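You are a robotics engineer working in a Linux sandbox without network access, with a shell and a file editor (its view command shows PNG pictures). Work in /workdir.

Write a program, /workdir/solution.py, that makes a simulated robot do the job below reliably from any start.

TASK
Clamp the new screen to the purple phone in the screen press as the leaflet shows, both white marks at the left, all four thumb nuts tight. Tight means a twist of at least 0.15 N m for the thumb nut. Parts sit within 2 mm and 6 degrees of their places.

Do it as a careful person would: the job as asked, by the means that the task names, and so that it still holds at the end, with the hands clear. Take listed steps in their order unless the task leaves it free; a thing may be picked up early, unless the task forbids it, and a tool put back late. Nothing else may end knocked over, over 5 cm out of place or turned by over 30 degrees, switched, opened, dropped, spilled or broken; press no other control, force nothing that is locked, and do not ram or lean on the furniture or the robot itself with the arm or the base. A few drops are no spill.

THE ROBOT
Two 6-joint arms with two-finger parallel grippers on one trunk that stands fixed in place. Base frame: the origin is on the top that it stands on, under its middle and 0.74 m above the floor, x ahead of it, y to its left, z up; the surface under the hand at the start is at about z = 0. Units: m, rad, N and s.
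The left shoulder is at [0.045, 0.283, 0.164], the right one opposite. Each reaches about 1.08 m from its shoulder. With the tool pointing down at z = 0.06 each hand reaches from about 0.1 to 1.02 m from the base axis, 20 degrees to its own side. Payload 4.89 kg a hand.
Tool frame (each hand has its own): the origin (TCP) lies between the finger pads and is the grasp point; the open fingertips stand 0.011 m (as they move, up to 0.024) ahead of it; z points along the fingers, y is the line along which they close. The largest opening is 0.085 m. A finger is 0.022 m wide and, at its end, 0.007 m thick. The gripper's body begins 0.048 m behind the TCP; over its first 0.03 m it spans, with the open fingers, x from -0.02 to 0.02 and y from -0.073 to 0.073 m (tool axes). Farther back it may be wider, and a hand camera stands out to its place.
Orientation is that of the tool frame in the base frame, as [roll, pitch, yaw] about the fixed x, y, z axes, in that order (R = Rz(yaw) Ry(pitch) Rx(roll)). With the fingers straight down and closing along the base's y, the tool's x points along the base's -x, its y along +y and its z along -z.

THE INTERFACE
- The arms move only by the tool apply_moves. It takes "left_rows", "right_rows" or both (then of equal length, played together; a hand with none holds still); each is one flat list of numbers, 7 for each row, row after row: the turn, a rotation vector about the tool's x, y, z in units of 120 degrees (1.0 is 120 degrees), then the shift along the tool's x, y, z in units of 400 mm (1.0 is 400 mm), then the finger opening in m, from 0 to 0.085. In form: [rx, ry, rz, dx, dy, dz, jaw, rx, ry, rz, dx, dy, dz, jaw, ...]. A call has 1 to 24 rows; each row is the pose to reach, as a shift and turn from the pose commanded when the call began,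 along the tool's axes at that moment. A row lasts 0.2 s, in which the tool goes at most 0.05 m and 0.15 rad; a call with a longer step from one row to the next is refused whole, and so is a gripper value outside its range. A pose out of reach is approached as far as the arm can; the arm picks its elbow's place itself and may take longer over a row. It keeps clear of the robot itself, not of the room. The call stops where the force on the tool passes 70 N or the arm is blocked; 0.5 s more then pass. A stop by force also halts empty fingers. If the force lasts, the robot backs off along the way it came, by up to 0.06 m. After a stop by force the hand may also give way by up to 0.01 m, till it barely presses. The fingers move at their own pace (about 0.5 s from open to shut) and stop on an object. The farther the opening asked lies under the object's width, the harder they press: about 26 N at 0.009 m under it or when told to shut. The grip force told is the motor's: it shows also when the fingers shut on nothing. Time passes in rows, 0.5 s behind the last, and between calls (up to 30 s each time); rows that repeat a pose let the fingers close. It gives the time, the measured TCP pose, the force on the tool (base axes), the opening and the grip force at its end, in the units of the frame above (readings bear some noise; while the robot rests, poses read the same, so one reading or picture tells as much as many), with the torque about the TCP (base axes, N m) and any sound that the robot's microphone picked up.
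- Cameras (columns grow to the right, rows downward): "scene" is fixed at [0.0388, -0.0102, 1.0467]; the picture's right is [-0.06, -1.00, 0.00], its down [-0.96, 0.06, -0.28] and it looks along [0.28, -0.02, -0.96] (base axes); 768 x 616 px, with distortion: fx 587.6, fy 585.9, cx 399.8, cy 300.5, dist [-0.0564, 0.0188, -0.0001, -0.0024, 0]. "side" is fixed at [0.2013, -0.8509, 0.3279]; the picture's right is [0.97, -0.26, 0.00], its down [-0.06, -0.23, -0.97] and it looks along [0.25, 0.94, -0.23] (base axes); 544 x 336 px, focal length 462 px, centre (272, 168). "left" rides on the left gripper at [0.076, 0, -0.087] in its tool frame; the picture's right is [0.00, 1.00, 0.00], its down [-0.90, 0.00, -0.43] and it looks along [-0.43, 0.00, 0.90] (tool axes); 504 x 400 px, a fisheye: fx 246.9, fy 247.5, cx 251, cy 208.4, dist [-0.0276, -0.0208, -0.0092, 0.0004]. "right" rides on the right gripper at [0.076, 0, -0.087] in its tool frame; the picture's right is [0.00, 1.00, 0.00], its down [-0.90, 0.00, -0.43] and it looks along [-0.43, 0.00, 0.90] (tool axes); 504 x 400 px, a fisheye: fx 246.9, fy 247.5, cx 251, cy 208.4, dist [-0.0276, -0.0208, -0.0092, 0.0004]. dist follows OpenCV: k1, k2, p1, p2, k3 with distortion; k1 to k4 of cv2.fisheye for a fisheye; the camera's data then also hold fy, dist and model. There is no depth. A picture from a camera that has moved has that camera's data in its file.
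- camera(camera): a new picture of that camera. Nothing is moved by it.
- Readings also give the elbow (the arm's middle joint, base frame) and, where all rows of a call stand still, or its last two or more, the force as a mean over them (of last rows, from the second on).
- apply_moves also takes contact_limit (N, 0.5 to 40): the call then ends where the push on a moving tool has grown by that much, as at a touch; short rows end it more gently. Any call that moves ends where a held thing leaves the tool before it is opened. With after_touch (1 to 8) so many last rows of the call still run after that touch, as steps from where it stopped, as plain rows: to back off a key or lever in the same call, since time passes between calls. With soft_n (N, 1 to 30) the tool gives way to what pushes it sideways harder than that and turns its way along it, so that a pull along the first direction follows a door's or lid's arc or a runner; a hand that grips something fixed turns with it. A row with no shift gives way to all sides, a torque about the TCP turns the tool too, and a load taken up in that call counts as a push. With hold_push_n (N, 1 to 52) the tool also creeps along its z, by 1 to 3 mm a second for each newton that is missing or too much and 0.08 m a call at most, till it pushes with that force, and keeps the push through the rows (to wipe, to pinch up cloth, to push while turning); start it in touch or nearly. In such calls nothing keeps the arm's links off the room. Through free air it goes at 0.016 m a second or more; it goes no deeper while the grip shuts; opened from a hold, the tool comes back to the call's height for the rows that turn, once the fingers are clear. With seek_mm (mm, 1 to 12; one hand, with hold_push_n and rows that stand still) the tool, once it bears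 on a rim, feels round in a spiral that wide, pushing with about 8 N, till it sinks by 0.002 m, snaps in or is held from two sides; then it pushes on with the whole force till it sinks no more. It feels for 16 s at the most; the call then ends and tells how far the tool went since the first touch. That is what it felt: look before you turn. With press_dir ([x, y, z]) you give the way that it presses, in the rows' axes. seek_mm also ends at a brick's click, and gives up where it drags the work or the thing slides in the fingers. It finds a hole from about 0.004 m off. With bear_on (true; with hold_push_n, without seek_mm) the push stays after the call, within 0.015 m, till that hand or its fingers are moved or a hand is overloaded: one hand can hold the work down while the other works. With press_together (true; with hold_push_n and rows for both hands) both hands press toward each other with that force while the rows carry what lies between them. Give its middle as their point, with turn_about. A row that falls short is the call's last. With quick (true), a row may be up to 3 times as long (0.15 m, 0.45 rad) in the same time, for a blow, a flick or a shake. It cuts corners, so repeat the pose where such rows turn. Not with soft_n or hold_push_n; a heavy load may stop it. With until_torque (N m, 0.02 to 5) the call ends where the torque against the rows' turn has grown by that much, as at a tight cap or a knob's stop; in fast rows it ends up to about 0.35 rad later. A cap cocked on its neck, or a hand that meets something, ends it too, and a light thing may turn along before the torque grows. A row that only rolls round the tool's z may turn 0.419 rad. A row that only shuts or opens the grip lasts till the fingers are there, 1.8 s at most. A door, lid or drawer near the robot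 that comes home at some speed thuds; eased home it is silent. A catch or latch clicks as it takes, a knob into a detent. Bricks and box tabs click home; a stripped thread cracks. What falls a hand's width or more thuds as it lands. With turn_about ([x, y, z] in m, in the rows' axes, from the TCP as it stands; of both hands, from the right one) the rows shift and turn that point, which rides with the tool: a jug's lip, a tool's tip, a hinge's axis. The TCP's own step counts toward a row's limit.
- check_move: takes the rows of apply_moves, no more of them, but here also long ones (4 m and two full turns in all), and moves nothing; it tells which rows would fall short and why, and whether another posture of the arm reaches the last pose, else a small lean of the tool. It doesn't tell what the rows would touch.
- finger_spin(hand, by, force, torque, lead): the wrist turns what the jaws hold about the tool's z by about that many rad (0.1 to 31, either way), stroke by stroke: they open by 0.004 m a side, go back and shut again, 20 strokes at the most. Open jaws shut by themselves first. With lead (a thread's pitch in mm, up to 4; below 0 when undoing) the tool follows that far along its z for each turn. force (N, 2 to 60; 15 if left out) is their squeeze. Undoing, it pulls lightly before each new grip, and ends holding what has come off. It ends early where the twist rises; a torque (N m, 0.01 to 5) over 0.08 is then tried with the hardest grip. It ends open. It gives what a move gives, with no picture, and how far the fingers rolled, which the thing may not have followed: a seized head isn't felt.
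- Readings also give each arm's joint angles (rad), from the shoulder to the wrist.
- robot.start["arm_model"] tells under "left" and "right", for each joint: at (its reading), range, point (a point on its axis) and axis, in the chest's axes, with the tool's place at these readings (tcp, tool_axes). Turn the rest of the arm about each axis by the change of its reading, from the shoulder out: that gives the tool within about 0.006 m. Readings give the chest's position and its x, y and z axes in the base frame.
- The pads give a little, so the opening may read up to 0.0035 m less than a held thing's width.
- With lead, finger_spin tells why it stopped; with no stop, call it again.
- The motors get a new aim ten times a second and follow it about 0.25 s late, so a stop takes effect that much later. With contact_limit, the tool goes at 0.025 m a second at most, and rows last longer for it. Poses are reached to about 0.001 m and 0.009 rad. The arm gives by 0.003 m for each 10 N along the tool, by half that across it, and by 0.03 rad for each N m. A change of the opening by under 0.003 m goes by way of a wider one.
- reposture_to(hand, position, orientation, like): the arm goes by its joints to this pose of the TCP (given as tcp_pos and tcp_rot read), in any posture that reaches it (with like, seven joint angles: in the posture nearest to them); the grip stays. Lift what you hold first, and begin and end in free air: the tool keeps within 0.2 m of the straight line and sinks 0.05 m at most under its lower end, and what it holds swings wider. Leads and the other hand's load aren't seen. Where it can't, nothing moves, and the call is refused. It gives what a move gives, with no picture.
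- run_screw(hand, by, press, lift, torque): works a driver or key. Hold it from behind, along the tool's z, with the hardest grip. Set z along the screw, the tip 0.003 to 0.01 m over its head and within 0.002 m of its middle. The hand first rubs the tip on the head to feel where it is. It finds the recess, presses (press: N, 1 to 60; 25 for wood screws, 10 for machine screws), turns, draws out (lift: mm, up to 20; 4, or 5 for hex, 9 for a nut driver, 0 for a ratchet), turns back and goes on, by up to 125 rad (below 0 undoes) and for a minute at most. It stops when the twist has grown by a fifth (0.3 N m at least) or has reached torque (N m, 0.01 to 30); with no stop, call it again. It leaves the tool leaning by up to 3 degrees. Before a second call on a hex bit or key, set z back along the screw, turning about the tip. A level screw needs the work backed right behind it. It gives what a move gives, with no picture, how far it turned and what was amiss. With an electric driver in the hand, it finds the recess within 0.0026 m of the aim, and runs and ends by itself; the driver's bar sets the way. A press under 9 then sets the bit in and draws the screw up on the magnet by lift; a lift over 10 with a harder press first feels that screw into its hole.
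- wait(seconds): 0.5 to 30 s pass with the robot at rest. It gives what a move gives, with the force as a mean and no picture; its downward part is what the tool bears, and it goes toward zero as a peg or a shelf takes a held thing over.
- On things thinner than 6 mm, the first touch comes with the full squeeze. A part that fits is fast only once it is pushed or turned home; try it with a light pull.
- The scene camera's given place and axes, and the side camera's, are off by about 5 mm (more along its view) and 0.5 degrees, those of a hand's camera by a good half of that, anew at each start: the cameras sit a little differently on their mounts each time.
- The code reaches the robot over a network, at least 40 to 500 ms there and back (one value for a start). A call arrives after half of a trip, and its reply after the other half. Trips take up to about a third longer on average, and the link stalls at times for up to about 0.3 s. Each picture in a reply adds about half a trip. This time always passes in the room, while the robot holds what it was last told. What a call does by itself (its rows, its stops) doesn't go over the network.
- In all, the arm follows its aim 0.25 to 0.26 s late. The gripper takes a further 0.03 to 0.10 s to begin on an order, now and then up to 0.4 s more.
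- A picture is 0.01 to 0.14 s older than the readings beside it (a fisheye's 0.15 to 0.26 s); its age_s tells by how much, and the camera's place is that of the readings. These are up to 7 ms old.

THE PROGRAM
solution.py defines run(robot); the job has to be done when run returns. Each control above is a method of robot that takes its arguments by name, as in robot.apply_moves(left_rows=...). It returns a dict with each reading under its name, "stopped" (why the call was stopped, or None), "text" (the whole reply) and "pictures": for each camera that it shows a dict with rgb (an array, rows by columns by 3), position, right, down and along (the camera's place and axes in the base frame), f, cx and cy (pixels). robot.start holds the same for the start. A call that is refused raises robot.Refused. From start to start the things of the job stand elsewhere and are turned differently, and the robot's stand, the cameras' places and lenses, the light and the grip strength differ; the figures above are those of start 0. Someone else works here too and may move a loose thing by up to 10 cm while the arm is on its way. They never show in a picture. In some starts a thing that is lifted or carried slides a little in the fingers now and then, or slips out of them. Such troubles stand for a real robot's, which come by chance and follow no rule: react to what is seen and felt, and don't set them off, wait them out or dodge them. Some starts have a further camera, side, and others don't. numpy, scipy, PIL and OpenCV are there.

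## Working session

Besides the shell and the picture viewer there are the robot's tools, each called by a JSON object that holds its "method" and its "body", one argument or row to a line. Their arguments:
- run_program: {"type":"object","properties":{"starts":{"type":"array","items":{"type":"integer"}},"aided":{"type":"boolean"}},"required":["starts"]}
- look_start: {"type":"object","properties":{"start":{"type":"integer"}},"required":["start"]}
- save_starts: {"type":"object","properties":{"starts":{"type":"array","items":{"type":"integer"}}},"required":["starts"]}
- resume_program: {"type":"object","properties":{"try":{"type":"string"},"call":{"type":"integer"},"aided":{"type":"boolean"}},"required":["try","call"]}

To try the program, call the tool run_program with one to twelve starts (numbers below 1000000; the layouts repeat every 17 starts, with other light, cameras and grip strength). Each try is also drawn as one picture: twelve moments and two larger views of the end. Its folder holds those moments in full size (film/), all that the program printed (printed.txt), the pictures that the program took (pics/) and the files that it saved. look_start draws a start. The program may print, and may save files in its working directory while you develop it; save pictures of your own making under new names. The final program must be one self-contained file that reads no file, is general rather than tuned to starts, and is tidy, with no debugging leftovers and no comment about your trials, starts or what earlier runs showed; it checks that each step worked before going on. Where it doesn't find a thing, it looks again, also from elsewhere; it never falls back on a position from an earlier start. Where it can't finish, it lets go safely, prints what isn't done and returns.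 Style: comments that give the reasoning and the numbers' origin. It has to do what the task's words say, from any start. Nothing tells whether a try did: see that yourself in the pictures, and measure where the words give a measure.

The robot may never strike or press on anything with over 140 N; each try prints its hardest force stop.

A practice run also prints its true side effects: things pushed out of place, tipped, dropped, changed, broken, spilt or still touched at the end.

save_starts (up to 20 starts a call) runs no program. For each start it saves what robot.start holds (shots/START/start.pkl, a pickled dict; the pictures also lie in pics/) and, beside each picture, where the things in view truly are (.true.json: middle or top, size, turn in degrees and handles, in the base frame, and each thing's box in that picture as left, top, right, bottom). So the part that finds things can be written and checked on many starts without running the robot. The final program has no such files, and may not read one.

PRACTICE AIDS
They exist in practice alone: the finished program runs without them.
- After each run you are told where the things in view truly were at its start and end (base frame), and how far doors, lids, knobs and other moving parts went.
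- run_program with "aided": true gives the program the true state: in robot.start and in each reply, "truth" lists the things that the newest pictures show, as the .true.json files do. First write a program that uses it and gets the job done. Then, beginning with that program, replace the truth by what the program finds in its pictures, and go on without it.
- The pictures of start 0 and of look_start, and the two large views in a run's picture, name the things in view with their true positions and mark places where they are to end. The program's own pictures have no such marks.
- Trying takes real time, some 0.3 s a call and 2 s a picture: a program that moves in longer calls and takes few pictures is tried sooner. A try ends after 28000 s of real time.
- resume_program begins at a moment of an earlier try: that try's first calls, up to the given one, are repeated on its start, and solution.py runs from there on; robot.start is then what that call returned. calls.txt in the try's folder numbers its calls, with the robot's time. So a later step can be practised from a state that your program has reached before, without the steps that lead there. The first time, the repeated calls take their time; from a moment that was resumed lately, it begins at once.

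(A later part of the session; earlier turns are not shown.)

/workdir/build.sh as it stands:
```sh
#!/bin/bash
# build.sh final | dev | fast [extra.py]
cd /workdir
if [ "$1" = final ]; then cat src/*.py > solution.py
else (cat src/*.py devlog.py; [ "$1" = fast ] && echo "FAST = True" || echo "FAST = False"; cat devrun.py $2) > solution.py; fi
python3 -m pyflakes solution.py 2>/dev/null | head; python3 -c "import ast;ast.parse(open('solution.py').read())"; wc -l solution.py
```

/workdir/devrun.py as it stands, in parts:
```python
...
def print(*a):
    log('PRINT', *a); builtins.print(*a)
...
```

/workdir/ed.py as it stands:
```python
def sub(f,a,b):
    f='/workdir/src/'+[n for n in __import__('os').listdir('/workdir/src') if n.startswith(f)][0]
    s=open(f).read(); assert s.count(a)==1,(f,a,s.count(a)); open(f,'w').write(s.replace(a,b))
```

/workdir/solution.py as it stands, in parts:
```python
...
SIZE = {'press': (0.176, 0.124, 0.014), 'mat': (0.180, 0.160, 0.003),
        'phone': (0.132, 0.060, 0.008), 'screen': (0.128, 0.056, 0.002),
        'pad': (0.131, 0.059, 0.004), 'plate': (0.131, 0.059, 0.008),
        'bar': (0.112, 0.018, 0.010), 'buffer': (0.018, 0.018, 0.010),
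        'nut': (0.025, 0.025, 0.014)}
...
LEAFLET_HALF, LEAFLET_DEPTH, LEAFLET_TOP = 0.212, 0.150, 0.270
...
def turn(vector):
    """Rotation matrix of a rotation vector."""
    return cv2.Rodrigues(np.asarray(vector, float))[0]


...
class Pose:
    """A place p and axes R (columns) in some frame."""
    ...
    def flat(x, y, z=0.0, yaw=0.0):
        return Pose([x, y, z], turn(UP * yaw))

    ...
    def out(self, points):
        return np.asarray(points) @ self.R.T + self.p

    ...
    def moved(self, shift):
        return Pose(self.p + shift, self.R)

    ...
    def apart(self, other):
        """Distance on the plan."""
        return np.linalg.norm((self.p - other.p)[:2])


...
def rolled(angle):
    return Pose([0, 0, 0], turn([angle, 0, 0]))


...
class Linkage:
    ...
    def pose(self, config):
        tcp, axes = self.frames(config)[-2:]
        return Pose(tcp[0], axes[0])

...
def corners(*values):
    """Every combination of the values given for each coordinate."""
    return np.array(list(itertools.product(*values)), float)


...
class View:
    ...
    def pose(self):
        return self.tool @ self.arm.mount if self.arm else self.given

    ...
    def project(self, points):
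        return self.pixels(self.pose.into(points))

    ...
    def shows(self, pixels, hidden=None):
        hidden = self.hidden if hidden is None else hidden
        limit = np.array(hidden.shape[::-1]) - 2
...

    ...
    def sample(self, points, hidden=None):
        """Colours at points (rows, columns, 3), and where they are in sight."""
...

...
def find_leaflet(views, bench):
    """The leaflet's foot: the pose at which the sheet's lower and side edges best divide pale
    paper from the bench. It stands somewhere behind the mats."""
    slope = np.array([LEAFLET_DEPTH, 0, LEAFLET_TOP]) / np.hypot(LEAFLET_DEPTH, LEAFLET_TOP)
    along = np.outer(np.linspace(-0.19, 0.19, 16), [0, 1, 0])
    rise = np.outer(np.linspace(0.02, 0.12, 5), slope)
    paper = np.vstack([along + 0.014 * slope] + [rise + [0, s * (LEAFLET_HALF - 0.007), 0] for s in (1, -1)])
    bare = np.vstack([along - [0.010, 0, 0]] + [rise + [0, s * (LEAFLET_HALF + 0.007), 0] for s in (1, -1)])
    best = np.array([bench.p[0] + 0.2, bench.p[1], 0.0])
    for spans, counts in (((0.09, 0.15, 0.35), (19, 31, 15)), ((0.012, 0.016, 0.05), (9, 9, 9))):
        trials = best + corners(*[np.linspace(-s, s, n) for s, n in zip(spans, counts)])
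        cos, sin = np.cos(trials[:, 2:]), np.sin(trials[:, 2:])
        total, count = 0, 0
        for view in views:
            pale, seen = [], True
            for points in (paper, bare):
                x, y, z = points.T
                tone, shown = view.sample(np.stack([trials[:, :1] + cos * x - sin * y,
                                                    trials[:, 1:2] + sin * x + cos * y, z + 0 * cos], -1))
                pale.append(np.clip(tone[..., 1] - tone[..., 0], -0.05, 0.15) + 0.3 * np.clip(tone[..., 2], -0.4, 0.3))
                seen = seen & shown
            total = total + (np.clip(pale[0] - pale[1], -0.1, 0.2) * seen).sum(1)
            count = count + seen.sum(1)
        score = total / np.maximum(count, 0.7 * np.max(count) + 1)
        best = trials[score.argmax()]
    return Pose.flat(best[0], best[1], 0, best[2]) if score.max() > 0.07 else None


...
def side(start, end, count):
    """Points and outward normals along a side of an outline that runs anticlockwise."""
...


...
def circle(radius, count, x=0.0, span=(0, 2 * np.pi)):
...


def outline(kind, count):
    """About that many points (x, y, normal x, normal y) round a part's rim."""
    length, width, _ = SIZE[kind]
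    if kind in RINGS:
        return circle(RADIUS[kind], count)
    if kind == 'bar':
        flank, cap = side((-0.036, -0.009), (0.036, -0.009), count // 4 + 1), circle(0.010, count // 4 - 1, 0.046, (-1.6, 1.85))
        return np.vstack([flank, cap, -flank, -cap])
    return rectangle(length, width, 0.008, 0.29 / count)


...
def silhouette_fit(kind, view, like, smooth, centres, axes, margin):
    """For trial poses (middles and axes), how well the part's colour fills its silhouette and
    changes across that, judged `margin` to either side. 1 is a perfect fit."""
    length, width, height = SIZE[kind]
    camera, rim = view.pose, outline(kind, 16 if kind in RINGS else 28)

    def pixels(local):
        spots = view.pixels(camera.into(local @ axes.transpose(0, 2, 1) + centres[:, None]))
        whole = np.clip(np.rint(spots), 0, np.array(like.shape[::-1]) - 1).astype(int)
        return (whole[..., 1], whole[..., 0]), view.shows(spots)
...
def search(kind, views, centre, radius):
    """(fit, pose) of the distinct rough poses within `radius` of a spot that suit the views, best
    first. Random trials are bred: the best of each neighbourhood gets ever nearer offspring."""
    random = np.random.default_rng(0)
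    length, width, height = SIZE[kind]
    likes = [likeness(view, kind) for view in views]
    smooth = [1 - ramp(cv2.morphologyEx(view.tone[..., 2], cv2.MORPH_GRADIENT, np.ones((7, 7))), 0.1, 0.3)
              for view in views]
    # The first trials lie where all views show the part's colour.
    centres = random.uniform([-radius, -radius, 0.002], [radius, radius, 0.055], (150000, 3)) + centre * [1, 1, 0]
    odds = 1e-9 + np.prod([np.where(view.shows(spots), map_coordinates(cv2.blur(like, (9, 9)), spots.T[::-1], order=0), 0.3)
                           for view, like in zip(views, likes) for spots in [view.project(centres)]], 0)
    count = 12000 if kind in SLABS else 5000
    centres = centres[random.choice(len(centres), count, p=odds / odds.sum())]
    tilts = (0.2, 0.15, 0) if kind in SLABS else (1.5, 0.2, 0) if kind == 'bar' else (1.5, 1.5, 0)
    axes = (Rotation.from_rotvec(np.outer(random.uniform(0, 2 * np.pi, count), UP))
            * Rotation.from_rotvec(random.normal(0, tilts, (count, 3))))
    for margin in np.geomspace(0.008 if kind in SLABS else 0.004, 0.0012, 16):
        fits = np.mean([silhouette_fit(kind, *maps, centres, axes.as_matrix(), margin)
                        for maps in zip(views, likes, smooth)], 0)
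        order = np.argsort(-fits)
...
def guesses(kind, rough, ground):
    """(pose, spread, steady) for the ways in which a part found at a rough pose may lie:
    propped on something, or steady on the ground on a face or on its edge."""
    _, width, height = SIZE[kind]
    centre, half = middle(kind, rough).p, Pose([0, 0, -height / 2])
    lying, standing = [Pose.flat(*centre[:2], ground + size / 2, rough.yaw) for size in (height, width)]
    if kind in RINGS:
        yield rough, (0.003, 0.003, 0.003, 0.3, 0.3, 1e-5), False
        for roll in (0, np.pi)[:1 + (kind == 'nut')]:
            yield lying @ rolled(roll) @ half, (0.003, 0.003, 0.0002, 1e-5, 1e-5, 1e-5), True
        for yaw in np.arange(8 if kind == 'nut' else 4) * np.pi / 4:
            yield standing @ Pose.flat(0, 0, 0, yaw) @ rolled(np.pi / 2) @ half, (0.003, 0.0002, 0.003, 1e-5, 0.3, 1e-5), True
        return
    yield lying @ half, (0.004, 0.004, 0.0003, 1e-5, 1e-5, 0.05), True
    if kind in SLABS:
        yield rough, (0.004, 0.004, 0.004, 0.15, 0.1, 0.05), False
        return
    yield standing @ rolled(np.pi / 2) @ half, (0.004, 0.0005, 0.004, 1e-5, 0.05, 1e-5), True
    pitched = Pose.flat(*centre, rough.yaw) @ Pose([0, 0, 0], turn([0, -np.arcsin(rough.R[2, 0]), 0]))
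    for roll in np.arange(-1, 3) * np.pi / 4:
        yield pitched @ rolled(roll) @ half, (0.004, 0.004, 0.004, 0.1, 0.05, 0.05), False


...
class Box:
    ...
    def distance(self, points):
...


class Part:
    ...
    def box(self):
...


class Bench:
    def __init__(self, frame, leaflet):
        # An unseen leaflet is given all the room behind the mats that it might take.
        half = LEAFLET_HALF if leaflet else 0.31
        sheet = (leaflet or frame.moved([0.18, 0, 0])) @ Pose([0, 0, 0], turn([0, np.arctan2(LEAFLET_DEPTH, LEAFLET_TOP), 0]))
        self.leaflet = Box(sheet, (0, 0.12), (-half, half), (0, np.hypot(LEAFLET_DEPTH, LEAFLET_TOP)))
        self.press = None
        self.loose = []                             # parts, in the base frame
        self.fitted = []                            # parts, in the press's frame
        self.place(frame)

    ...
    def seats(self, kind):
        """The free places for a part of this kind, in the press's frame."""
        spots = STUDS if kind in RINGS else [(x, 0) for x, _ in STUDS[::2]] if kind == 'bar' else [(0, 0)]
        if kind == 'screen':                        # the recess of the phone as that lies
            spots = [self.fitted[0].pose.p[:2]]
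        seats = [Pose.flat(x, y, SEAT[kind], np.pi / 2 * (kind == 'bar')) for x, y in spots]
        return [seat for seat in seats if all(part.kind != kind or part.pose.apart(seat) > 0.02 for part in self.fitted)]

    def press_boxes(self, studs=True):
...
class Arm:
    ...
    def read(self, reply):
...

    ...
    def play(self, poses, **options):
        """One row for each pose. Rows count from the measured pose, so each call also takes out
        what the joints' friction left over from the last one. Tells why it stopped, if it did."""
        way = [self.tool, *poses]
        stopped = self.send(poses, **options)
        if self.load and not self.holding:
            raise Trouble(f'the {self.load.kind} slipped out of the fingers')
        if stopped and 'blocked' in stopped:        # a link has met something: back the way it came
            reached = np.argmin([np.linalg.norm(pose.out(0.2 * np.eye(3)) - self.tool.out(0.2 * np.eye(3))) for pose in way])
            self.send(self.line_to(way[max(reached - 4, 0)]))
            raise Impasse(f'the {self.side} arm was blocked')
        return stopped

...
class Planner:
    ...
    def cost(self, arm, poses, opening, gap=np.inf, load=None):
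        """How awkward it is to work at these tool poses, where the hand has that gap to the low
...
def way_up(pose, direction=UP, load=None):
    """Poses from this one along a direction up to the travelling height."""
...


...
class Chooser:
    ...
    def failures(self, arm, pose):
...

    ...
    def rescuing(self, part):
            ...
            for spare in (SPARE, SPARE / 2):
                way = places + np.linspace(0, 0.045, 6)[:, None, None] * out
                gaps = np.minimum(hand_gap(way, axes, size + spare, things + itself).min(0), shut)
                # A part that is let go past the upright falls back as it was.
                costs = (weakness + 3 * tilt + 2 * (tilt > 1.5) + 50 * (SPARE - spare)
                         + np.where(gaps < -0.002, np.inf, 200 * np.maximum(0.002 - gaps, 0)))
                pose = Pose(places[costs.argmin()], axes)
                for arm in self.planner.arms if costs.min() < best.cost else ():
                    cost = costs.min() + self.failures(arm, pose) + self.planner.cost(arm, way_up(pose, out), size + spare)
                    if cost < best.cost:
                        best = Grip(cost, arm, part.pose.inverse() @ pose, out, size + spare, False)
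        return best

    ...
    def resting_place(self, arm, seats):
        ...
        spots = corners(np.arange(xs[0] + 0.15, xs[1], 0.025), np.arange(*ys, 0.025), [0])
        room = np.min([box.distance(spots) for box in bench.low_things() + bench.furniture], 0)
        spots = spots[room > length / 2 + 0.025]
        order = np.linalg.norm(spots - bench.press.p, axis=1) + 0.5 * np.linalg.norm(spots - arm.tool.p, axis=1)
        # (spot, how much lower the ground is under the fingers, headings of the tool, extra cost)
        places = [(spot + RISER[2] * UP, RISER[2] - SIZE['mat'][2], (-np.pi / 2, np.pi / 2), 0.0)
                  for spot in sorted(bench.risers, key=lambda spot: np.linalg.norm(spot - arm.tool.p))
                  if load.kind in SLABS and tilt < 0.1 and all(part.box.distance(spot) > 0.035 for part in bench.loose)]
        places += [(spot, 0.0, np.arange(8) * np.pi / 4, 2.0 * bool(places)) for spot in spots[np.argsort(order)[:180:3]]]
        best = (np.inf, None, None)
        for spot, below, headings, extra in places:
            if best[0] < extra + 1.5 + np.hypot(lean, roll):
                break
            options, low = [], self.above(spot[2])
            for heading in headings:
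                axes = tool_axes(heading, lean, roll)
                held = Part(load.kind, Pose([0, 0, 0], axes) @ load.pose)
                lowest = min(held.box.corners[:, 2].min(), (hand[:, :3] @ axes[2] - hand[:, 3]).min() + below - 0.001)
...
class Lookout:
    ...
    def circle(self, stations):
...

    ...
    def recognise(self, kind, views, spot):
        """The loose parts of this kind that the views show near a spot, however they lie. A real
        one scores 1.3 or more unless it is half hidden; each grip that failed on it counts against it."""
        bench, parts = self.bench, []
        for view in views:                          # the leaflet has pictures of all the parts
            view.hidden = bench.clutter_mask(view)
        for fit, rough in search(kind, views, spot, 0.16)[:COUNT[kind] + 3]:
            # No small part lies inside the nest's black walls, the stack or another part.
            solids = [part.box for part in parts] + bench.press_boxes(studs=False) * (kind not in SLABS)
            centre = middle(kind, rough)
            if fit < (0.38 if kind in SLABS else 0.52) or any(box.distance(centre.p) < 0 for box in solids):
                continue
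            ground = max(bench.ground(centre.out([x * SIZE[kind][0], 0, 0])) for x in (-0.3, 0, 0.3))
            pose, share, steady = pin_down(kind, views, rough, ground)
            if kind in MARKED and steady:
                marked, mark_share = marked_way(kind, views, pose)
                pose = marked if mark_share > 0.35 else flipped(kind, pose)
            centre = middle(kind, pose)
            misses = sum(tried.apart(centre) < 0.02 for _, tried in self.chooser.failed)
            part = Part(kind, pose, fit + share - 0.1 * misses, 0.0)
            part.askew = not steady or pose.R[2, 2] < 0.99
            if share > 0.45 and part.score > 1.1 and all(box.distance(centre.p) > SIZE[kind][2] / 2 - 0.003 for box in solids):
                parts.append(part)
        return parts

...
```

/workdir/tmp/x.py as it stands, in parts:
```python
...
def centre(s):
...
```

```bash
cd /workdir && cat src/40_job.py src/50_run.py
```

```text
# --------------------------------------------------------------------------------------
# The job
# --------------------------------------------------------------------------------------
FACING = -np.pi / 2             # the press's yaw with its label towards the robot
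ORDER = SLABS + ('bar',) + RINGS
PITCH = 1.0                     # mm, of the 6 mm studs
# A nut's thread bites 5.4 mm over its seat. It is first spun down to 1.3 mm over it, which the
# camera tells from the former within 1.2 mm.
THREAD_START, RUN_DOWN, STARTED = 0.0054, 0.0013, 0.0038
# N m. The stages end half as high again as the 0.15 asked. The fingers may slip on a nut at
# that twist, so the test whether it still turns is made a little lower.
STAGES, PROOF = (0.07, 0.14, 0.22), 0.19
FAST_ANGLE = 0.8                # rad: the fingers give this much on a nut that doesn't turn
TRIES = 12
# Pushes (N) that count as a touch. Parts that fit the nest closely rub on it with 4 N.
TOUCH = {'phone': 9, 'screen': 4, 'pad': 9, 'plate': 9, 'bar': 6, 'buffer': 6, 'nut': 4}
# Heights over the seat that count as home where that is more than 2 mm. The fingertips meet
# the phone before the screen or pad does; a bar or buffer that is well on its studs slides the rest when
# let go; a nut drops 3.5 mm over the stud's end before its thread bites.
HOME = {'screen': 0.006, 'pad': 0.003, 'bar': 0.004, 'buffer': 0.008, 'nut': 0.0078}


class Job:
    def __init__(self, robot):
        self.robot = robot
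        self.arms = [Arm(robot, 'left'), Arm(robot, 'right')]
        self.cameras = Cameras(robot, self.arms)
        self.bench = self.planner = self.chooser = self.lookout = None
        self.misses = 0                             # grips in a row that didn't take hold
        self.tight = False

    def survey(self):
        """Find the bench, the press and what parts show. Where the start's pictures don't do,
        the hands draw up and back, which frees the fixed camera's view and widens their own."""
        views = {name: self.cameras.view(name, self.robot.start['pictures'][name]) for name in self.cameras.names}
        self.bench = self.cameras.find_bench(views)
        for _ in range(2):
            if self.bench is None:
                for arm in self.arms:
                    arm.slide(arm.tool.moved(0.05 * UP + 0.15 * (arm.link.base - arm.tool.p) * [1, 1, 0]))
                views = {name: self.cameras.look(name) for name in self.cameras.names}
                self.bench = self.cameras.find_bench(views)
        if self.bench is None:
            raise Trouble("the mats can't be found")
        self.planner = Planner(self.bench, self.arms)
        self.chooser = Chooser(self.bench, self.planner)
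        self.lookout = Lookout(self.cameras, self.chooser)
        self.lookout.find_press(views.values())
        for view in views.values():
            self.bench.notice(view)

    def persist(self, step, *arguments):
        """Do a step; after trouble, get clear and try again."""
        self.planner.dead_ends.clear()
        for attempt in range(TRIES):
            try:
                if attempt:
                    self.recover()
                return step(*arguments)
            except (Trouble, self.robot.Refused) as trouble:
                print(f'Trouble: {trouble}')
        raise Trouble(f'{TRIES} tries failed')

    @staticmethod
    def rise(arm):
        if headroom(arm.tool, arm.load) > 0.005:
            top = way_up(arm.tool, arm.out, arm.load)[-1]
            arm.slide(arm.tool.moved(0.012 * arm.out), 0.004)       # slowly past the walls and studs
            arm.slide(top)
        arm.out = UP

    def let_go(self, arm):
        load, arm.load, arm.out = arm.load, None, steepest(arm.tool.R)
        arm.set_jaws(span(load.kind, load.pose.inverse()) + SPARE)
        self.rise(arm)

    def work_free(self, arm):
        """Lift a load that may be wedged, and leave it if it is: it must not take the press with
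        it, which weighs 7.7 N. Tells whether it came free."""
        place, kind = arm.tool @ arm.load.pose, arm.load.kind
        wedged = arm.slide(arm.tool.moved(0.04 * UP), 0.004, soft_n=3, contact_limit=6)
        if wedged:
            self.lookout.doubt(kind, place.p)
            self.let_go(arm)
        return not wedged

    def recover(self):
        """Leave both hands empty at travelling height."""
        for arm in self.arms:
            if arm.load and not arm.holding:        # the call ended where the part fell
                self.lookout.last_seen[arm.load.kind] = arm.tool.p
                self.lookout.doubt(arm.load.kind, arm.tool.p)
                arm.load = None
            elif not arm.load and abs(arm.gap - arm.opening) > 0.003:   # shut on something
                arm.set_jaws(np.clip(arm.gap + SPARE, arm.opening, OPEN))
            elif arm.load and headroom(arm.tool, arm.load) > 0.015:
                self.work_free(arm)
            self.rise(arm)
            if arm.load:
                self.set_down(arm)

    # ---- the press ----
    def face_press(self):
        """Turn the press if its label doesn't face the robot: the leaflet's left and the robot's
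        left are then the same."""
        if not self.lookout.label_known:
            raise Trouble('no camera gets near enough to the press')
        centre = self.bench.press.p
        for _ in range(4):
            angle = wrap(FACING - self.bench.press.yaw)
            if abs(angle) < np.pi / 4:
                return
            self.turn_press(centre, angle if abs(angle) < 1.8 else angle / 2)
        raise Trouble("the press doesn't turn")

    def turn_press(self, centre, angle):
        """Hold one end of the nest and turn the press flat on the bench (lifted, it would sag in
        the fingers), round a point near `centre` where its corners pass the things beside it."""
        def swing(pivot, hold):
            press = self.bench.press
            return [Pose.flat(*pivot, press.yaw + angle * share) @ hold for share in np.linspace(0, 1, 19)]

        rim = np.c_[rectangle(*SIZE['press'][:2], 0.002, 0.012)[:, :2], np.zeros(40)]
        beside = self.bench.mats + [part.box for part in self.bench.loose]

        def squeeze(pivot):
            swept = np.vstack([pose.out(rim) for pose in swing(pivot, Pose([0, 0, 0.001]))])
            return 0.1 * np.linalg.norm(pivot - centre) - min(0.012, *(box.distance(swept).min() for box in beside))

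        pivot = min(centre + corners(*[np.linspace(-0.024, 0.024, 7)] * 2, [0]), key=squeeze)
        # The nest's end is 0.077 m across; at this height the tips stay 2 mm over the base.
        ends = [Pose([x, 0, 0.0325], tool_axes(heading)) for x in (-0.0635, 0.0635) for heading in (0, np.pi)]

        def awkward(option):
            arm, hold = option
            poses = [self.bench.press @ hold] + swing(pivot, hold)
            rolls = np.array([arm.link.config(pose)[5] for pose in poses])
            unwinds = np.abs(np.diff(rolls)).max() > 1
            cost = self.planner.cost(arm, poses + way_up(poses[0]), OPEN) + self.chooser.failures(arm, poses[0])
            return np.inf if unwinds else cost

        arm, hold = min(itertools.product(self.arms, ends), key=awkward)
        if np.isinf(awkward((arm, hold))):
            raise Trouble('no arm can turn the press')
        arm.opening = OPEN
        self.planner.travel(arm, way_up(self.bench.press @ hold)[-1], swing(pivot, hold)[::6])
        self.lookout.track_press(self.cameras.look(arm.side))
        self.go_down(arm, self.bench.press @ hold, 0.02)
        arm.set_jaws(0.0)
        if abs(arm.gap - 2 * NEST_OUTER[1]) > 0.004:
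            raise Trouble('the fingers missed the nest')
        poses = swing(pivot, hold)
        stopped = arm.slide(poses[0], 0.005) or arm.play(poses[1:])
        turned = arm.tool @ hold.inverse()
        self.bench.press = Pose.flat(*turned.p[:2], 0, turned.yaw)
        arm.set_jaws(OPEN)
        self.rise(arm)
        self.lookout.track_press(self.cameras.look(arm.side))
        if stopped:
            raise Trouble(f'turning the press was stopped ({stopped})')

    # ---- taking a part ----
    def go_down(self, arm, goal, height, out=UP):
        """Bring the open fingers down round something, aiming anew at that height over the goal."""
        before, arm.out = goal.moved(out * height / out[2]), out
        with self.chooser.trying(arm, goal):
            touched = arm.slide(before, 0.005, contact_limit=6)
            if not touched:
                arm.settle(before, 0.0015)
                touched = arm.slide(goal, 0.004, contact_limit=6)
            if (arm.tool.p - goal.p)[2] > 0.004:
                raise Trouble('the fingers met something on their way down' if touched else 'the arm fell short')
            if not touched:
                arm.settle(goal, 0.0008)

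    @staticmethod
    def touch_down(arm, goal, beyond):
        """Go down till something is touched, at most that far under the goal. The last stretch
        is slow, since the arm's mass makes even 25 mm a second a hard knock."""
        touched = arm.slide(goal.moved(0.007 * UP), 0.005, contact_limit=3)
        return touched or arm.slide(goal.moved(-beyond * UP), 0.001, contact_limit=3)

    def drag(self, part):
        """Pull a part that can't be gripped into the open by the friction of the fingertips."""
        plan = self.chooser.dragging(part)
        self.misses = 0
        self.lookout.doubt(part.kind, part.pose.p + (plan[2] if plan else 0))
        if plan is None:
            raise Trouble(f'no arm can reach the {part.kind}')
        arm, touch, shift = plan
        self.chooser.failed.append((arm, touch))    # if it has to be done again, then differently
        arm.opening = 0.0
        self.planner.travel(arm, way_up(touch)[-1], [touch, touch.moved(shift)])
        if self.touch_down(arm, touch, 0.012):
            for _ in range(round(np.linalg.norm(shift) / 0.03)):
                arm.slide(arm.tool.moved(0.03 * shift / np.linalg.norm(shift)), 0.002, hold_push_n=4,
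                          press_dir=(-arm.tool.R[2]).tolist())
        self.rise(arm)

    def reach_for(self, kind):
        """Bring a hand over a part of this kind. Gives the part and a grip, once the part has
        been examined, or measured from about where that grip begins. After two misses the grip
        is chosen with more care, and after four the part is first pulled to another place."""
        part, seen_by = self.lookout.candidate(kind), None
        for _ in range(5):
            self.lookout.last_seen[kind] = part.pose.p
            grip = NO_GRIP if part.askew or self.misses >= 2 else self.chooser.picking(part, self.seats(kind))
            if grip is NO_GRIP and part.examined and self.misses < 4:
                grip = self.chooser.rescuing(part)
            if grip is NO_GRIP:
                if part.examined:
                    self.drag(part)
                else:
                    self.lookout.doubt(kind, part.pose.p)
                part = self.lookout.candidate(kind)
                continue
            arm, way = grip.arm, way_up(part.pose @ grip.hold, grip.out)
            sure = part.examined or arm is seen_by and np.linalg.norm(way[-1].p - arm.tool.p) < 0.03
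            arm.opening = grip.opening
            self.planner.travel(arm, way[-1], way)
            if sure:
                return part, grip
            part, seen_by = self.lookout.locate(arm, part), arm
        raise Trouble(f'no grip is found for the {kind}')

    def pick(self, part, grip):
        arm, kind, goal = grip.arm, part.kind, part.pose @ grip.hold
        self.misses += 1
        try:
            self.go_down(arm, goal, max(SIZE[kind][2], 0.016 * part.askew) + 0.004, grip.out)
            with self.chooser.trying(arm, goal):
                arm.set_jaws(0.0)
                gap = arm.gap
                # An askew part may shift between the fingers; it will be looked at again anyway.
                if not arm.holding or not part.askew and not -0.004 < gap - SIZE[kind][1] < 0.0025:
                    arm.set_jaws(grip.opening)
                    raise Trouble(f'the fingers shut to {gap:.4f} m, which is not the width of the {kind}')
        except Trouble:
            self.lookout.doubt(kind, part.pose.p)
            raise
        # The pads centre and square the part; along and into them it stays where it lay.
        axes = grip.hold.R.T @ turn(UP * np.arctan2(-grip.hold.R[0, 1], grip.hold.R[1, 1]) * (kind in RINGS))
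        centre = Pose(arm.tool.into(middle(kind, part.pose).p) * [1, 0, 1], axes)
        arm.load = Part(kind, centre @ Pose([0, 0, -SIZE[kind][2] / 2]))
        self.bench.loose = [other for other in self.bench.loose if other.pose.apart(part.pose) > 0.01]
        if grip.direct:
            self.lookout.note_load(arm)
        if part.askew and not self.work_free(arm):
            self.chooser.failed.append((arm, goal))
            raise Trouble(f'the {kind} is wedged')
        self.misses = 0
        self.rise(arm)

    # ---- putting it down ----
    def seats(self, kind):
        return [self.bench.press @ seat for seat in self.bench.seats(kind)]

    def carry(self, arm, seat, spins=False):
        way = way_up(seat @ arm.load.pose.inverse(), UP, arm.load)
        self.planner.travel(arm, way[-1], way + all_round(way[0]) * spins)

    @staticmethod
    def hover(arm, seat, height, within):
        """Hold the load still at this height over a seat."""
        goal = seat.moved(height * UP) @ arm.load.pose.inverse()
        if arm.slide(goal, 0.01, contact_limit=6):
            raise Trouble(f'the {arm.load.kind} met something on its way down')
        arm.settle(goal, within)

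    @staticmethod
    def lower(arm, seat):
        """Go down till the load touches or is 1.5 mm under its seat, giving way to what pushes
        it sideways. Gives the height over the seat at which it ends."""
        goal = seat @ arm.load.pose.inverse()
        arm.slide(arm.towards(goal.moved(-0.0015 * UP)), 0.001, soft_n=1.5, contact_limit=TOUCH[arm.load.kind])
        return (arm.tool.p - goal.p)[2]

    @staticmethod
    def feel(arm, seat):
        """Let the load, which rests on a rim or a stud's end, feel round for its way in."""
        arm.play([arm.tool] * 3, hold_push_n=10, seek_mm=4, press_dir=(-arm.tool.R[2]).tolist())
        return ((arm.tool @ arm.load.pose).p - seat.p)[2]

    def set_down(self, arm):
        """Lay the load on a bare spot, to be taken anew from there."""
        kind = arm.load.kind
        release, rest = self.chooser.resting_place(arm, self.seats(kind))
        if release is None:
            raise Trouble(f'no place to set the {kind} down')
        self.carry(arm, release)
        self.touch_down(arm, release @ arm.load.pose.inverse(), 0.002)
        self.let_go(arm)
        self.bench.loose.append(Part(kind, rest, 2.0))
        if kind in self.lookout.doubts:
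            self.lookout.doubt(kind, rest.p)

    def insert(self, arm, seat):
        """Put the load into the nest or over the studs; `seat` is in the press's frame."""
        kind = arm.load.kind
        entry, home = NEST_TOP if kind in SLABS else STUD_TOP, HOME.get(kind, 0.002)
        for _ in range(3):
            for height in sorted({STUD_TOP, entry}, reverse=True):
                self.hover(arm, self.bench.press @ seat, height + 0.008 - SEAT[kind], 0.003)
                self.lookout.check_load(arm)
            goal = self.bench.press @ seat
            self.hover(arm, goal, entry + 0.003 - SEAT[kind], 0.0007)
            height = self.lower(arm, goal)
            if height < home and kind == 'screen':  # nothing guides it, and its recess leaves 0.7 mm
                self.hover(arm, goal, height + 0.0008, 0.0004)
            if height < home or kind != 'screen' and self.feel(arm, goal) < home:
                return
        raise Trouble(f"the {kind} doesn't go into its place")

    def fit(self, kind):
        """Fetch the next part of this kind and put it in its place. One that lies upside down
        takes two moves to be righted."""
        self.confirm()
        if not self.bench.missing(kind):
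            return
        for _ in range(6):
            part, grip = self.reach_for(kind)
            self.pick(part, grip)
            arm = grip.arm
            goal = self.chooser.placing(arm, arm.load, self.seats(kind))[1] if grip.direct else None
            if goal is not None:
                break
            self.set_down(arm)
        else:
            raise Trouble(f"the {kind} can't be brought to the press")
        part = Part(kind, self.bench.press.inverse() @ goal)
        self.carry(arm, goal, kind == 'nut')
        self.insert(arm, part.pose)
        self.bench.fitted.append(part)
        if kind == 'nut':
            self.run_down(arm, THREAD_START)
        else:
            self.let_go(arm)
        self.lookout.verify(arm, part)
        self.confirm()

    def stand_over(self, part):
        """Bring the handier arm over a fitted part, and see where it is. Gives the arm and an
        upright hold."""
        def awkward(option):
            arm, _, way = option
            return self.planner.cost(arm, way, opening_for(part.kind)) + self.chooser.failures(arm, way[0])

        arm, hold, way = min(((arm, hold, way_up(self.bench.press @ part.pose @ hold))
                              for arm in self.arms for hold in holds(part.kind, 0.0)), key=awkward)
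        arm.opening = opening_for(part.kind)
        self.planner.travel(arm, way[-1], way + all_round(way[0]) * (part.kind == 'nut'))
        self.lookout.verify(arm, part)
        return arm, hold

    def confirm(self):
        """Look at any part whose fitting was cut short, and spin a nut again that hasn't gone
        down its thread."""
        def unsure(part):
            return part.seen is None or part.kind == 'nut' and part.seen.p[2] - SEAT['nut'] > STARTED

        for part in list(filter(unsure, self.bench.fitted)):
            arm, hold = self.stand_over(part)
            if unsure(part):
                height = min(part.seen.p[2] - SEAT['nut'], THREAD_START)
                self.go_down(arm, self.bench.press @ part.pose.moved(height * UP) @ hold, 0.016)
                self.run_down(arm, height)
                self.lookout.verify(arm, part)
            if unsure(part):
                raise Trouble("a nut doesn't take the thread")

    def fitted(self, kind, spot):
        """The part in the press nearest to a spot there, after any that was lost is put back."""
        self.confirm()
        while self.bench.missing(kind):
            self.fit(kind)
        return min((part for part in self.bench.fitted if part.kind == kind), key=lambda part: part.pose.apart(spot))

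    def centre_screen(self):
        """The screen may have come to lie on the phone's rim, up to 2.5 mm off. Then the shut
        fingertips slide it home, overshooting by what the arm gives."""
        seat = Pose.flat(*self.bench.fitted[0].pose.p[:2], SEAT['screen'])
        for allowed in (0.0013, 0.0013, 0.0016, 0.002):
            screen = self.fitted('screen', seat)
            arm, hold = self.stand_over(screen)
            seen, distance = screen.seen, screen.seen.apart(seat)
            if distance < allowed:
                return
            arm.set_jaws(0.0)
            # It is pushed by its marked half, since the mark is what was measured.
            touch = self.bench.press @ seen @ Pose([-0.012, 0, SIZE['screen'][2] + tip_reach(0)], hold.R)
            self.touch_down(arm, touch, 0.003)
            shift = self.bench.press.R @ (seat.p - seen.p) * [1, 1, 0] * (1 + 0.0006 / distance)
            arm.slide(arm.tool.moved(shift), 0.0005, hold_push_n=4)
            self.rise(arm)
        raise Trouble("the screen doesn't stay in the middle")

    # ---- the nuts ----
    def spin(self, arm, angle, torque):
        """Turn the nut between the fingers clockwise by this angle, or till it takes this twist.
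        Gives how far the fingers went, and whether the twist was reached."""
        arm.load, arm.opening, total = None, opening_for('nut'), 0.0
        for _ in range(3):                          # a call lasts for about three turns
            reply = arm.read(self.robot.finger_spin(hand=arm.side, by=angle - total, torque=torque, lead=PITCH))
            total, why = total + reply['fingers rolled'], reply['stopped']
            if why or total > angle - 1:
                break
        if why and 'twist' not in why and 'too hard' not in why:
            raise Trouble(f'turning a nut was stopped ({why})')
        return total, bool(why)

    def run_down(self, arm, height):
        """Spin a nut down from this height to just over its buffer. Tightened alone, it would
        lever the bar's other end up so far that no nut could be started there."""
        self.spin(arm, 2 * np.pi * (height - RUN_DOWN) * 1000 / PITCH, STAGES[0])
        self.rise(arm)

    def tighten(self, seat, torque):
        """Twist a nut to the torque. Gives the angle that this took."""
        nut = self.fitted('nut', seat)
        arm, hold = self.stand_over(nut)
        self.go_down(arm, self.bench.press @ nut.pose.moved(0.0005 * UP) @ hold, 0.016)
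        angle, resisted = self.spin(arm, 24, torque)
        self.rise(arm)
        if not resisted:
            raise Trouble('a nut turns without getting tight')
        return angle

    def tighten_all(self):
        """Crosswise and by stages, so that the screen is pressed evenly. Tightening one nut
        eases others, so up to three more rounds follow, till none of them turns any more."""
        seats = [Pose.flat(*STUDS[k], SEAT['nut']) for k in (0, 3, 1, 2)]
        for torque in STAGES + (PROOF,) * 3:
            angles = [self.persist(self.tighten, seat, torque) for seat in seats]
            if torque == PROOF and max(angles) < FAST_ANGLE:
                break
        self.tight = True

    def withdraw(self):
        """End with both hands empty and well over the bench. A part that can't be taken to a
        bare spot is set down straight below."""
        with suppress(Trouble, self.robot.Refused):
            if self.lookout:
                self.recover()
        for arm in self.arms:
            held, arm.load = arm.load, None
            with suppress(Trouble, self.robot.Refused):
                if held:
                    arm.slide(Pose(arm.tool.p * [1, 1, 0], arm.tool.R), 0.005, contact_limit=4)
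                    arm.set_jaws(opening_for(held.kind))
                self.rise(arm)
                if arm.tool.p[2] < 0.2:
                    arm.slide(arm.tool.moved(0.06 * UP), contact_limit=10)

    def undone(self):
        left = [f'fit the {kind} ({self.bench.missing(kind) if self.bench else COUNT[kind]} to go)'
                for kind in ORDER if not self.bench or self.bench.missing(kind)]
        return left + ['tighten the nuts'] * (not self.tight)

    def work(self):
        self.survey()
        for arm in self.arms:
            self.persist(self.lookout.calibrate, arm)
        self.persist(self.face_press)
        for kind in ORDER:
            while self.bench.missing(kind):
                self.persist(self.fit, kind)
            if kind == 'screen':
                self.persist(self.centre_screen)
        self.tighten_all()


def run(robot):
    job = Job(robot)
    try:
        job.work()
    except (Trouble, robot.Refused) as trouble:
        print(f'Giving up: {trouble}. Not done: {", ".join(job.undone())}.')
    finally:
        job.withdraw()
```

```bash
cd /workdir && cp -r src tmp/src_026b && cat > tmp/tidy.py <<'EOF'
from ed import sub
sub('20', """        trials = best + corners(*[np.linspace(-s, s, n) for s, n in zip(spans, counts)])
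        cos, sin = np.cos(trials[:, 2:]), np.sin(trials[:, 2:])
""", """        feet = best + corners(*[np.linspace(-s, s, n) for s, n in zip(spans, counts)])
        cos, sin = np.cos(feet[:, 2:]), np.sin(feet[:, 2:])
""")
sub('20', """                tone, shown = view.sample(np.stack([trials[:, :1] + cos * x - sin * y,
                                                    trials[:, 1:2] + sin * x + cos * y, z + 0 * cos], -1))
""", """                tone, shown = view.sample(np.stack([feet[:, :1] + cos * x - sin * y,
                                                    feet[:, 1:2] + sin * x + cos * y, z + 0 * cos], -1))
""")
sub('20', "        best = trials[score.argmax()]\n", "        best = feet[score.argmax()]\n")
sub('20', """        flank, cap = side((-0.036, -0.009), (0.036, -0.009), count // 4 + 1), circle(0.010, count // 4 - 1, 0.046, (-1.6, 1.85))
""", """        flank = side((-0.036, -0.009), (0.036, -0.009), count // 4 + 1)
        cap = circle(0.010, count // 4 - 1, 0.046, (-1.6, 1.85))
""")
sub('22', "For trial poses (middles and axes), how well", "For candidate poses (middles and axes), how well")
sub('22', "first. Random trials are bred:", "first. Random candidates are bred:")
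sub('22', "# The first trials lie where", "# The first candidates lie where")
sub('22', """    odds = 1e-9 + np.prod([np.where(view.shows(spots), map_coordinates(cv2.blur(like, (9, 9)), spots.T[::-1], order=0), 0.3)
                           for view, like in zip(views, likes) for spots in [view.project(centres)]], 0)
""", """    odds = np.ones(len(centres))
    for view, like in zip(views, likes):
        spots = view.project(centres)
        odds *= np.where(view.shows(spots), map_coordinates(cv2.blur(like, (9, 9)), spots.T[::-1], order=0), 0.3)
    odds += 1e-9
""")
sub('22', """            yield standing @ Pose.flat(0, 0, 0, yaw) @ rolled(np.pi / 2) @ half, (0.003, 0.0002, 0.003, 1e-5, 0.3, 1e-5), True
""", """            on_edge = standing @ Pose.flat(0, 0, 0, yaw) @ rolled(np.pi / 2) @ half
            yield on_edge, (0.003, 0.0002, 0.003, 1e-5, 0.3, 1e-5), True
""")
sub('25', """        sheet = (leaflet or frame.moved([0.18, 0, 0])) @ Pose([0, 0, 0], turn([0, np.arctan2(LEAFLET_DEPTH, LEAFLET_TOP), 0]))
""", """        leaning = Pose([0, 0, 0], turn([0, np.arctan2(LEAFLET_DEPTH, LEAFLET_TOP), 0]))
        sheet = (leaflet or frame.moved([0.18, 0, 0])) @ leaning
""")
sub('25', """        return [seat for seat in seats if all(part.kind != kind or part.pose.apart(seat) > 0.02 for part in self.fitted)]
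""", """        taken = [part.pose for part in self.fitted if part.kind == kind]
        return [seat for seat in seats if all(pose.apart(seat) > 0.02 for pose in taken)]
""")
sub('30', """            reached = np.argmin([np.linalg.norm(pose.out(0.2 * np.eye(3)) - self.tool.out(0.2 * np.eye(3))) for pose in way])
""", """            tripod = 0.2 * np.eye(3)                # three points weigh turns with shifts
            reached = np.argmin([np.linalg.norm(pose.out(tripod) - self.tool.out(tripod)) for pose in way])
""")
sub('35', """                    cost = costs.min() + self.failures(arm, pose) + self.planner.cost(arm, way_up(pose, out), size + spare)
""", """                    cost = (costs.min() + self.failures(arm, pose)
                            + self.planner.cost(arm, way_up(pose, out), size + spare))
""")
sub('35', """        places += [(spot, 0.0, np.arange(8) * np.pi / 4, 2.0 * bool(places)) for spot in spots[np.argsort(order)[:180:3]]]
""", """        nearest = spots[np.argsort(order)[:180:3]]
        places += [(spot, 0.0, np.arange(8) * np.pi / 4, 2.0 * bool(places)) for spot in nearest]
""")
sub('37', """            if share > 0.45 and part.score > 1.1 and all(box.distance(centre.p) > SIZE[kind][2] / 2 - 0.003 for box in solids):
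""", """            free = all(box.distance(centre.p) > SIZE[kind][2] / 2 - 0.003 for box in solids)
            if share > 0.45 and part.score > 1.1 and free:
""")
sub('40', """# Heights over the seat that count as home where that is more than 2 mm. The fingertips meet
# the phone before the screen or pad does; a bar or buffer that is well on its studs slides the rest when
# let go; a nut drops 3.5 mm over the stud's end before its thread bites.
""", """# Heights over the seat that count as home where that is more than 2 mm. The fingertips meet
# the phone before the screen or pad does; a bar or buffer that is well on its studs slides the
# rest when let go; a nut drops 3.5 mm over the stud's end before its thread bites.
""")
EOF
PYTHONPATH=. python3 tmp/tidy.py && ./build.sh final && python3 -m pyflakes solution.py; awk 'length>120 {print FILENAME": "FNR": "length}' solution.py; grep -n -i "trial\|debug\|start [0-9]" solution.py; wc -l solution.py; rm -rf tmp/src_027; cp -r src tmp/src_027; cp solution.py tmp/solution_027.py; python3 -c "import solution"
```

```text
2422 solution.py
2422 solution.py
python3.13: No module named pyflakes
```

```bash
cd /workdir && cat build.sh && python3 - <<'EOF'
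import ast,sys,builtins
src=open('solution.py').read()
t=ast.parse(src)
import symtable
def walk(tab, glob):
    for s in tab.get_symbols():
        if s.is_global() and s.is_referenced() and s.get_name() not in glob and not hasattr(builtins,s.get_name()):
            print('undefined', s.get_name(), tab.get_name())
    for c in tab.get_children(): walk(c, glob)
top=symtable.symtable(src,'solution.py','exec')
glob={s.get_name() for s in top.get_symbols() if s.is_assigned() or s.is_imported() or s.is_namespace()}
walk(top,glob)
print('ok')
EOF
diff -r tmp/src_026b src | head -120
```

```text
#!/bin/bash
# build.sh final | dev | fast [extra.py]
cd /workdir
if [ "$1" = final ]; then cat src/*.py > solution.py
else (cat src/*.py devlog.py; [ "$1" = fast ] && echo "FAST = True" || echo "FAST = False"; cat devrun.py $2) > solution.py; fi
python3 -m pyflakes solution.py 2>/dev/null | head; python3 -c "import ast;ast.parse(open('solution.py').read())"; wc -l solution.py
ok
diff -r tmp/src_026b/20_vision.py src/20_vision.py
284,285c284,285
<         trials = best + corners(*[np.linspace(-s, s, n) for s, n in zip(spans, counts)])
<         cos, sin = np.cos(trials[:, 2:]), np.sin(trials[:, 2:])
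---
>         feet = best + corners(*[np.linspace(-s, s, n) for s, n in zip(spans, counts)])
>         cos, sin = np.cos(feet[:, 2:]), np.sin(feet[:, 2:])
291,292c291,292
<                 tone, shown = view.sample(np.stack([trials[:, :1] + cos * x - sin * y,
<                                                     trials[:, 1:2] + sin * x + cos * y, z + 0 * cos], -1))
---
>                 tone, shown = view.sample(np.stack([feet[:, :1] + cos * x - sin * y,
>                                                     feet[:, 1:2] + sin * x + cos * y, z + 0 * cos], -1))
298c298
<         best = trials[score.argmax()]
---
>         best = feet[score.argmax()]
337c337,338
<         flank, cap = side((-0.036, -0.009), (0.036, -0.009), count // 4 + 1), circle(0.010, count // 4 - 1, 0.046, (-1.6, 1.85))
---
>         flank = side((-0.036, -0.009), (0.036, -0.009), count // 4 + 1)
>         cap = circle(0.010, count // 4 - 1, 0.046, (-1.6, 1.85))
diff -r tmp/src_026b/22_fallen.py src/22_fallen.py
19c19
<     """For trial poses (middles and axes), how well the part's colour fills its silhouette and
---
>     """For candidate poses (middles and axes), how well the part's colour fills its silhouette and
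53c53
<     first. Random trials are bred: the best of each neighbourhood gets ever nearer offspring."""
---
>     first. Random candidates are bred: the best of each neighbourhood gets ever nearer offspring."""
59c59
<     # The first trials lie where all views show the part's colour.
---
>     # The first candidates lie where all views show the part's colour.
61,62c61,65
<     odds = 1e-9 + np.prod([np.where(view.shows(spots), map_coordinates(cv2.blur(like, (9, 9)), spots.T[::-1], order=0), 0.3)
<                            for view, like in zip(views, likes) for spots in [view.project(centres)]], 0)
---
>     odds = np.ones(len(centres))
>     for view, like in zip(views, likes):
>         spots = view.project(centres)
>         odds *= np.where(view.shows(spots), map_coordinates(cv2.blur(like, (9, 9)), spots.T[::-1], order=0), 0.3)
>     odds += 1e-9
95c98,99
<             yield standing @ Pose.flat(0, 0, 0, yaw) @ rolled(np.pi / 2) @ half, (0.003, 0.0002, 0.003, 1e-5, 0.3, 1e-5), True
---
>             on_edge = standing @ Pose.flat(0, 0, 0, yaw) @ rolled(np.pi / 2) @ half
>             yield on_edge, (0.003, 0.0002, 0.003, 1e-5, 0.3, 1e-5), True
diff -r tmp/src_026b/25_bench.py src/25_bench.py
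49c49,50
<         sheet = (leaflet or frame.moved([0.18, 0, 0])) @ Pose([0, 0, 0], turn([0, np.arctan2(LEAFLET_DEPTH, LEAFLET_TOP), 0]))
---
>         leaning = Pose([0, 0, 0], turn([0, np.arctan2(LEAFLET_DEPTH, LEAFLET_TOP), 0]))
>         sheet = (leaflet or frame.moved([0.18, 0, 0])) @ leaning
73c74,75
<         return [seat for seat in seats if all(part.kind != kind or part.pose.apart(seat) > 0.02 for part in self.fitted)]
---
>         taken = [part.pose for part in self.fitted if part.kind == kind]
>         return [seat for seat in seats if all(pose.apart(seat) > 0.02 for pose in taken)]
diff -r tmp/src_026b/30_motion.py src/30_motion.py
44c44,45
<             reached = np.argmin([np.linalg.norm(pose.out(0.2 * np.eye(3)) - self.tool.out(0.2 * np.eye(3))) for pose in way])
---
>             tripod = 0.2 * np.eye(3)                # three points weigh turns with shifts
>             reached = np.argmin([np.linalg.norm(pose.out(tripod) - self.tool.out(tripod)) for pose in way])
diff -r tmp/src_026b/35_grips.py src/35_grips.py
201c201,202
<                     cost = costs.min() + self.failures(arm, pose) + self.planner.cost(arm, way_up(pose, out), size + spare)
---
>                     cost = (costs.min() + self.failures(arm, pose)
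>                             + self.planner.cost(arm, way_up(pose, out), size + spare))
251c252,253
<         places += [(spot, 0.0, np.arange(8) * np.pi / 4, 2.0 * bool(places)) for spot in spots[np.argsort(order)[:180:3]]]
---
>         nearest = spots[np.argsort(order)[:180:3]]
>         places += [(spot, 0.0, np.arange(8) * np.pi / 4, 2.0 * bool(places)) for spot in nearest]
diff -r tmp/src_026b/37_sight.py src/37_sight.py
254c254,255
<             if share > 0.45 and part.score > 1.1 and all(box.distance(centre.p) > SIZE[kind][2] / 2 - 0.003 for box in solids):
---
>             free = all(box.distance(centre.p) > SIZE[kind][2] / 2 - 0.003 for box in solids)
>             if share > 0.45 and part.score > 1.1 and free:
diff -r tmp/src_026b/40_job.py src/40_job.py
20,21c20,21
< # the phone before the screen or pad does; a bar or buffer that is well on its studs slides the rest when
< # let go; a nut drops 3.5 mm over the stud's end before its thread bites.
---
> # the phone before the screen or pad does; a bar or buffer that is well on its studs slides the
> # rest when let go; a nut drops 3.5 mm over the stud's end before its thread bites.
```

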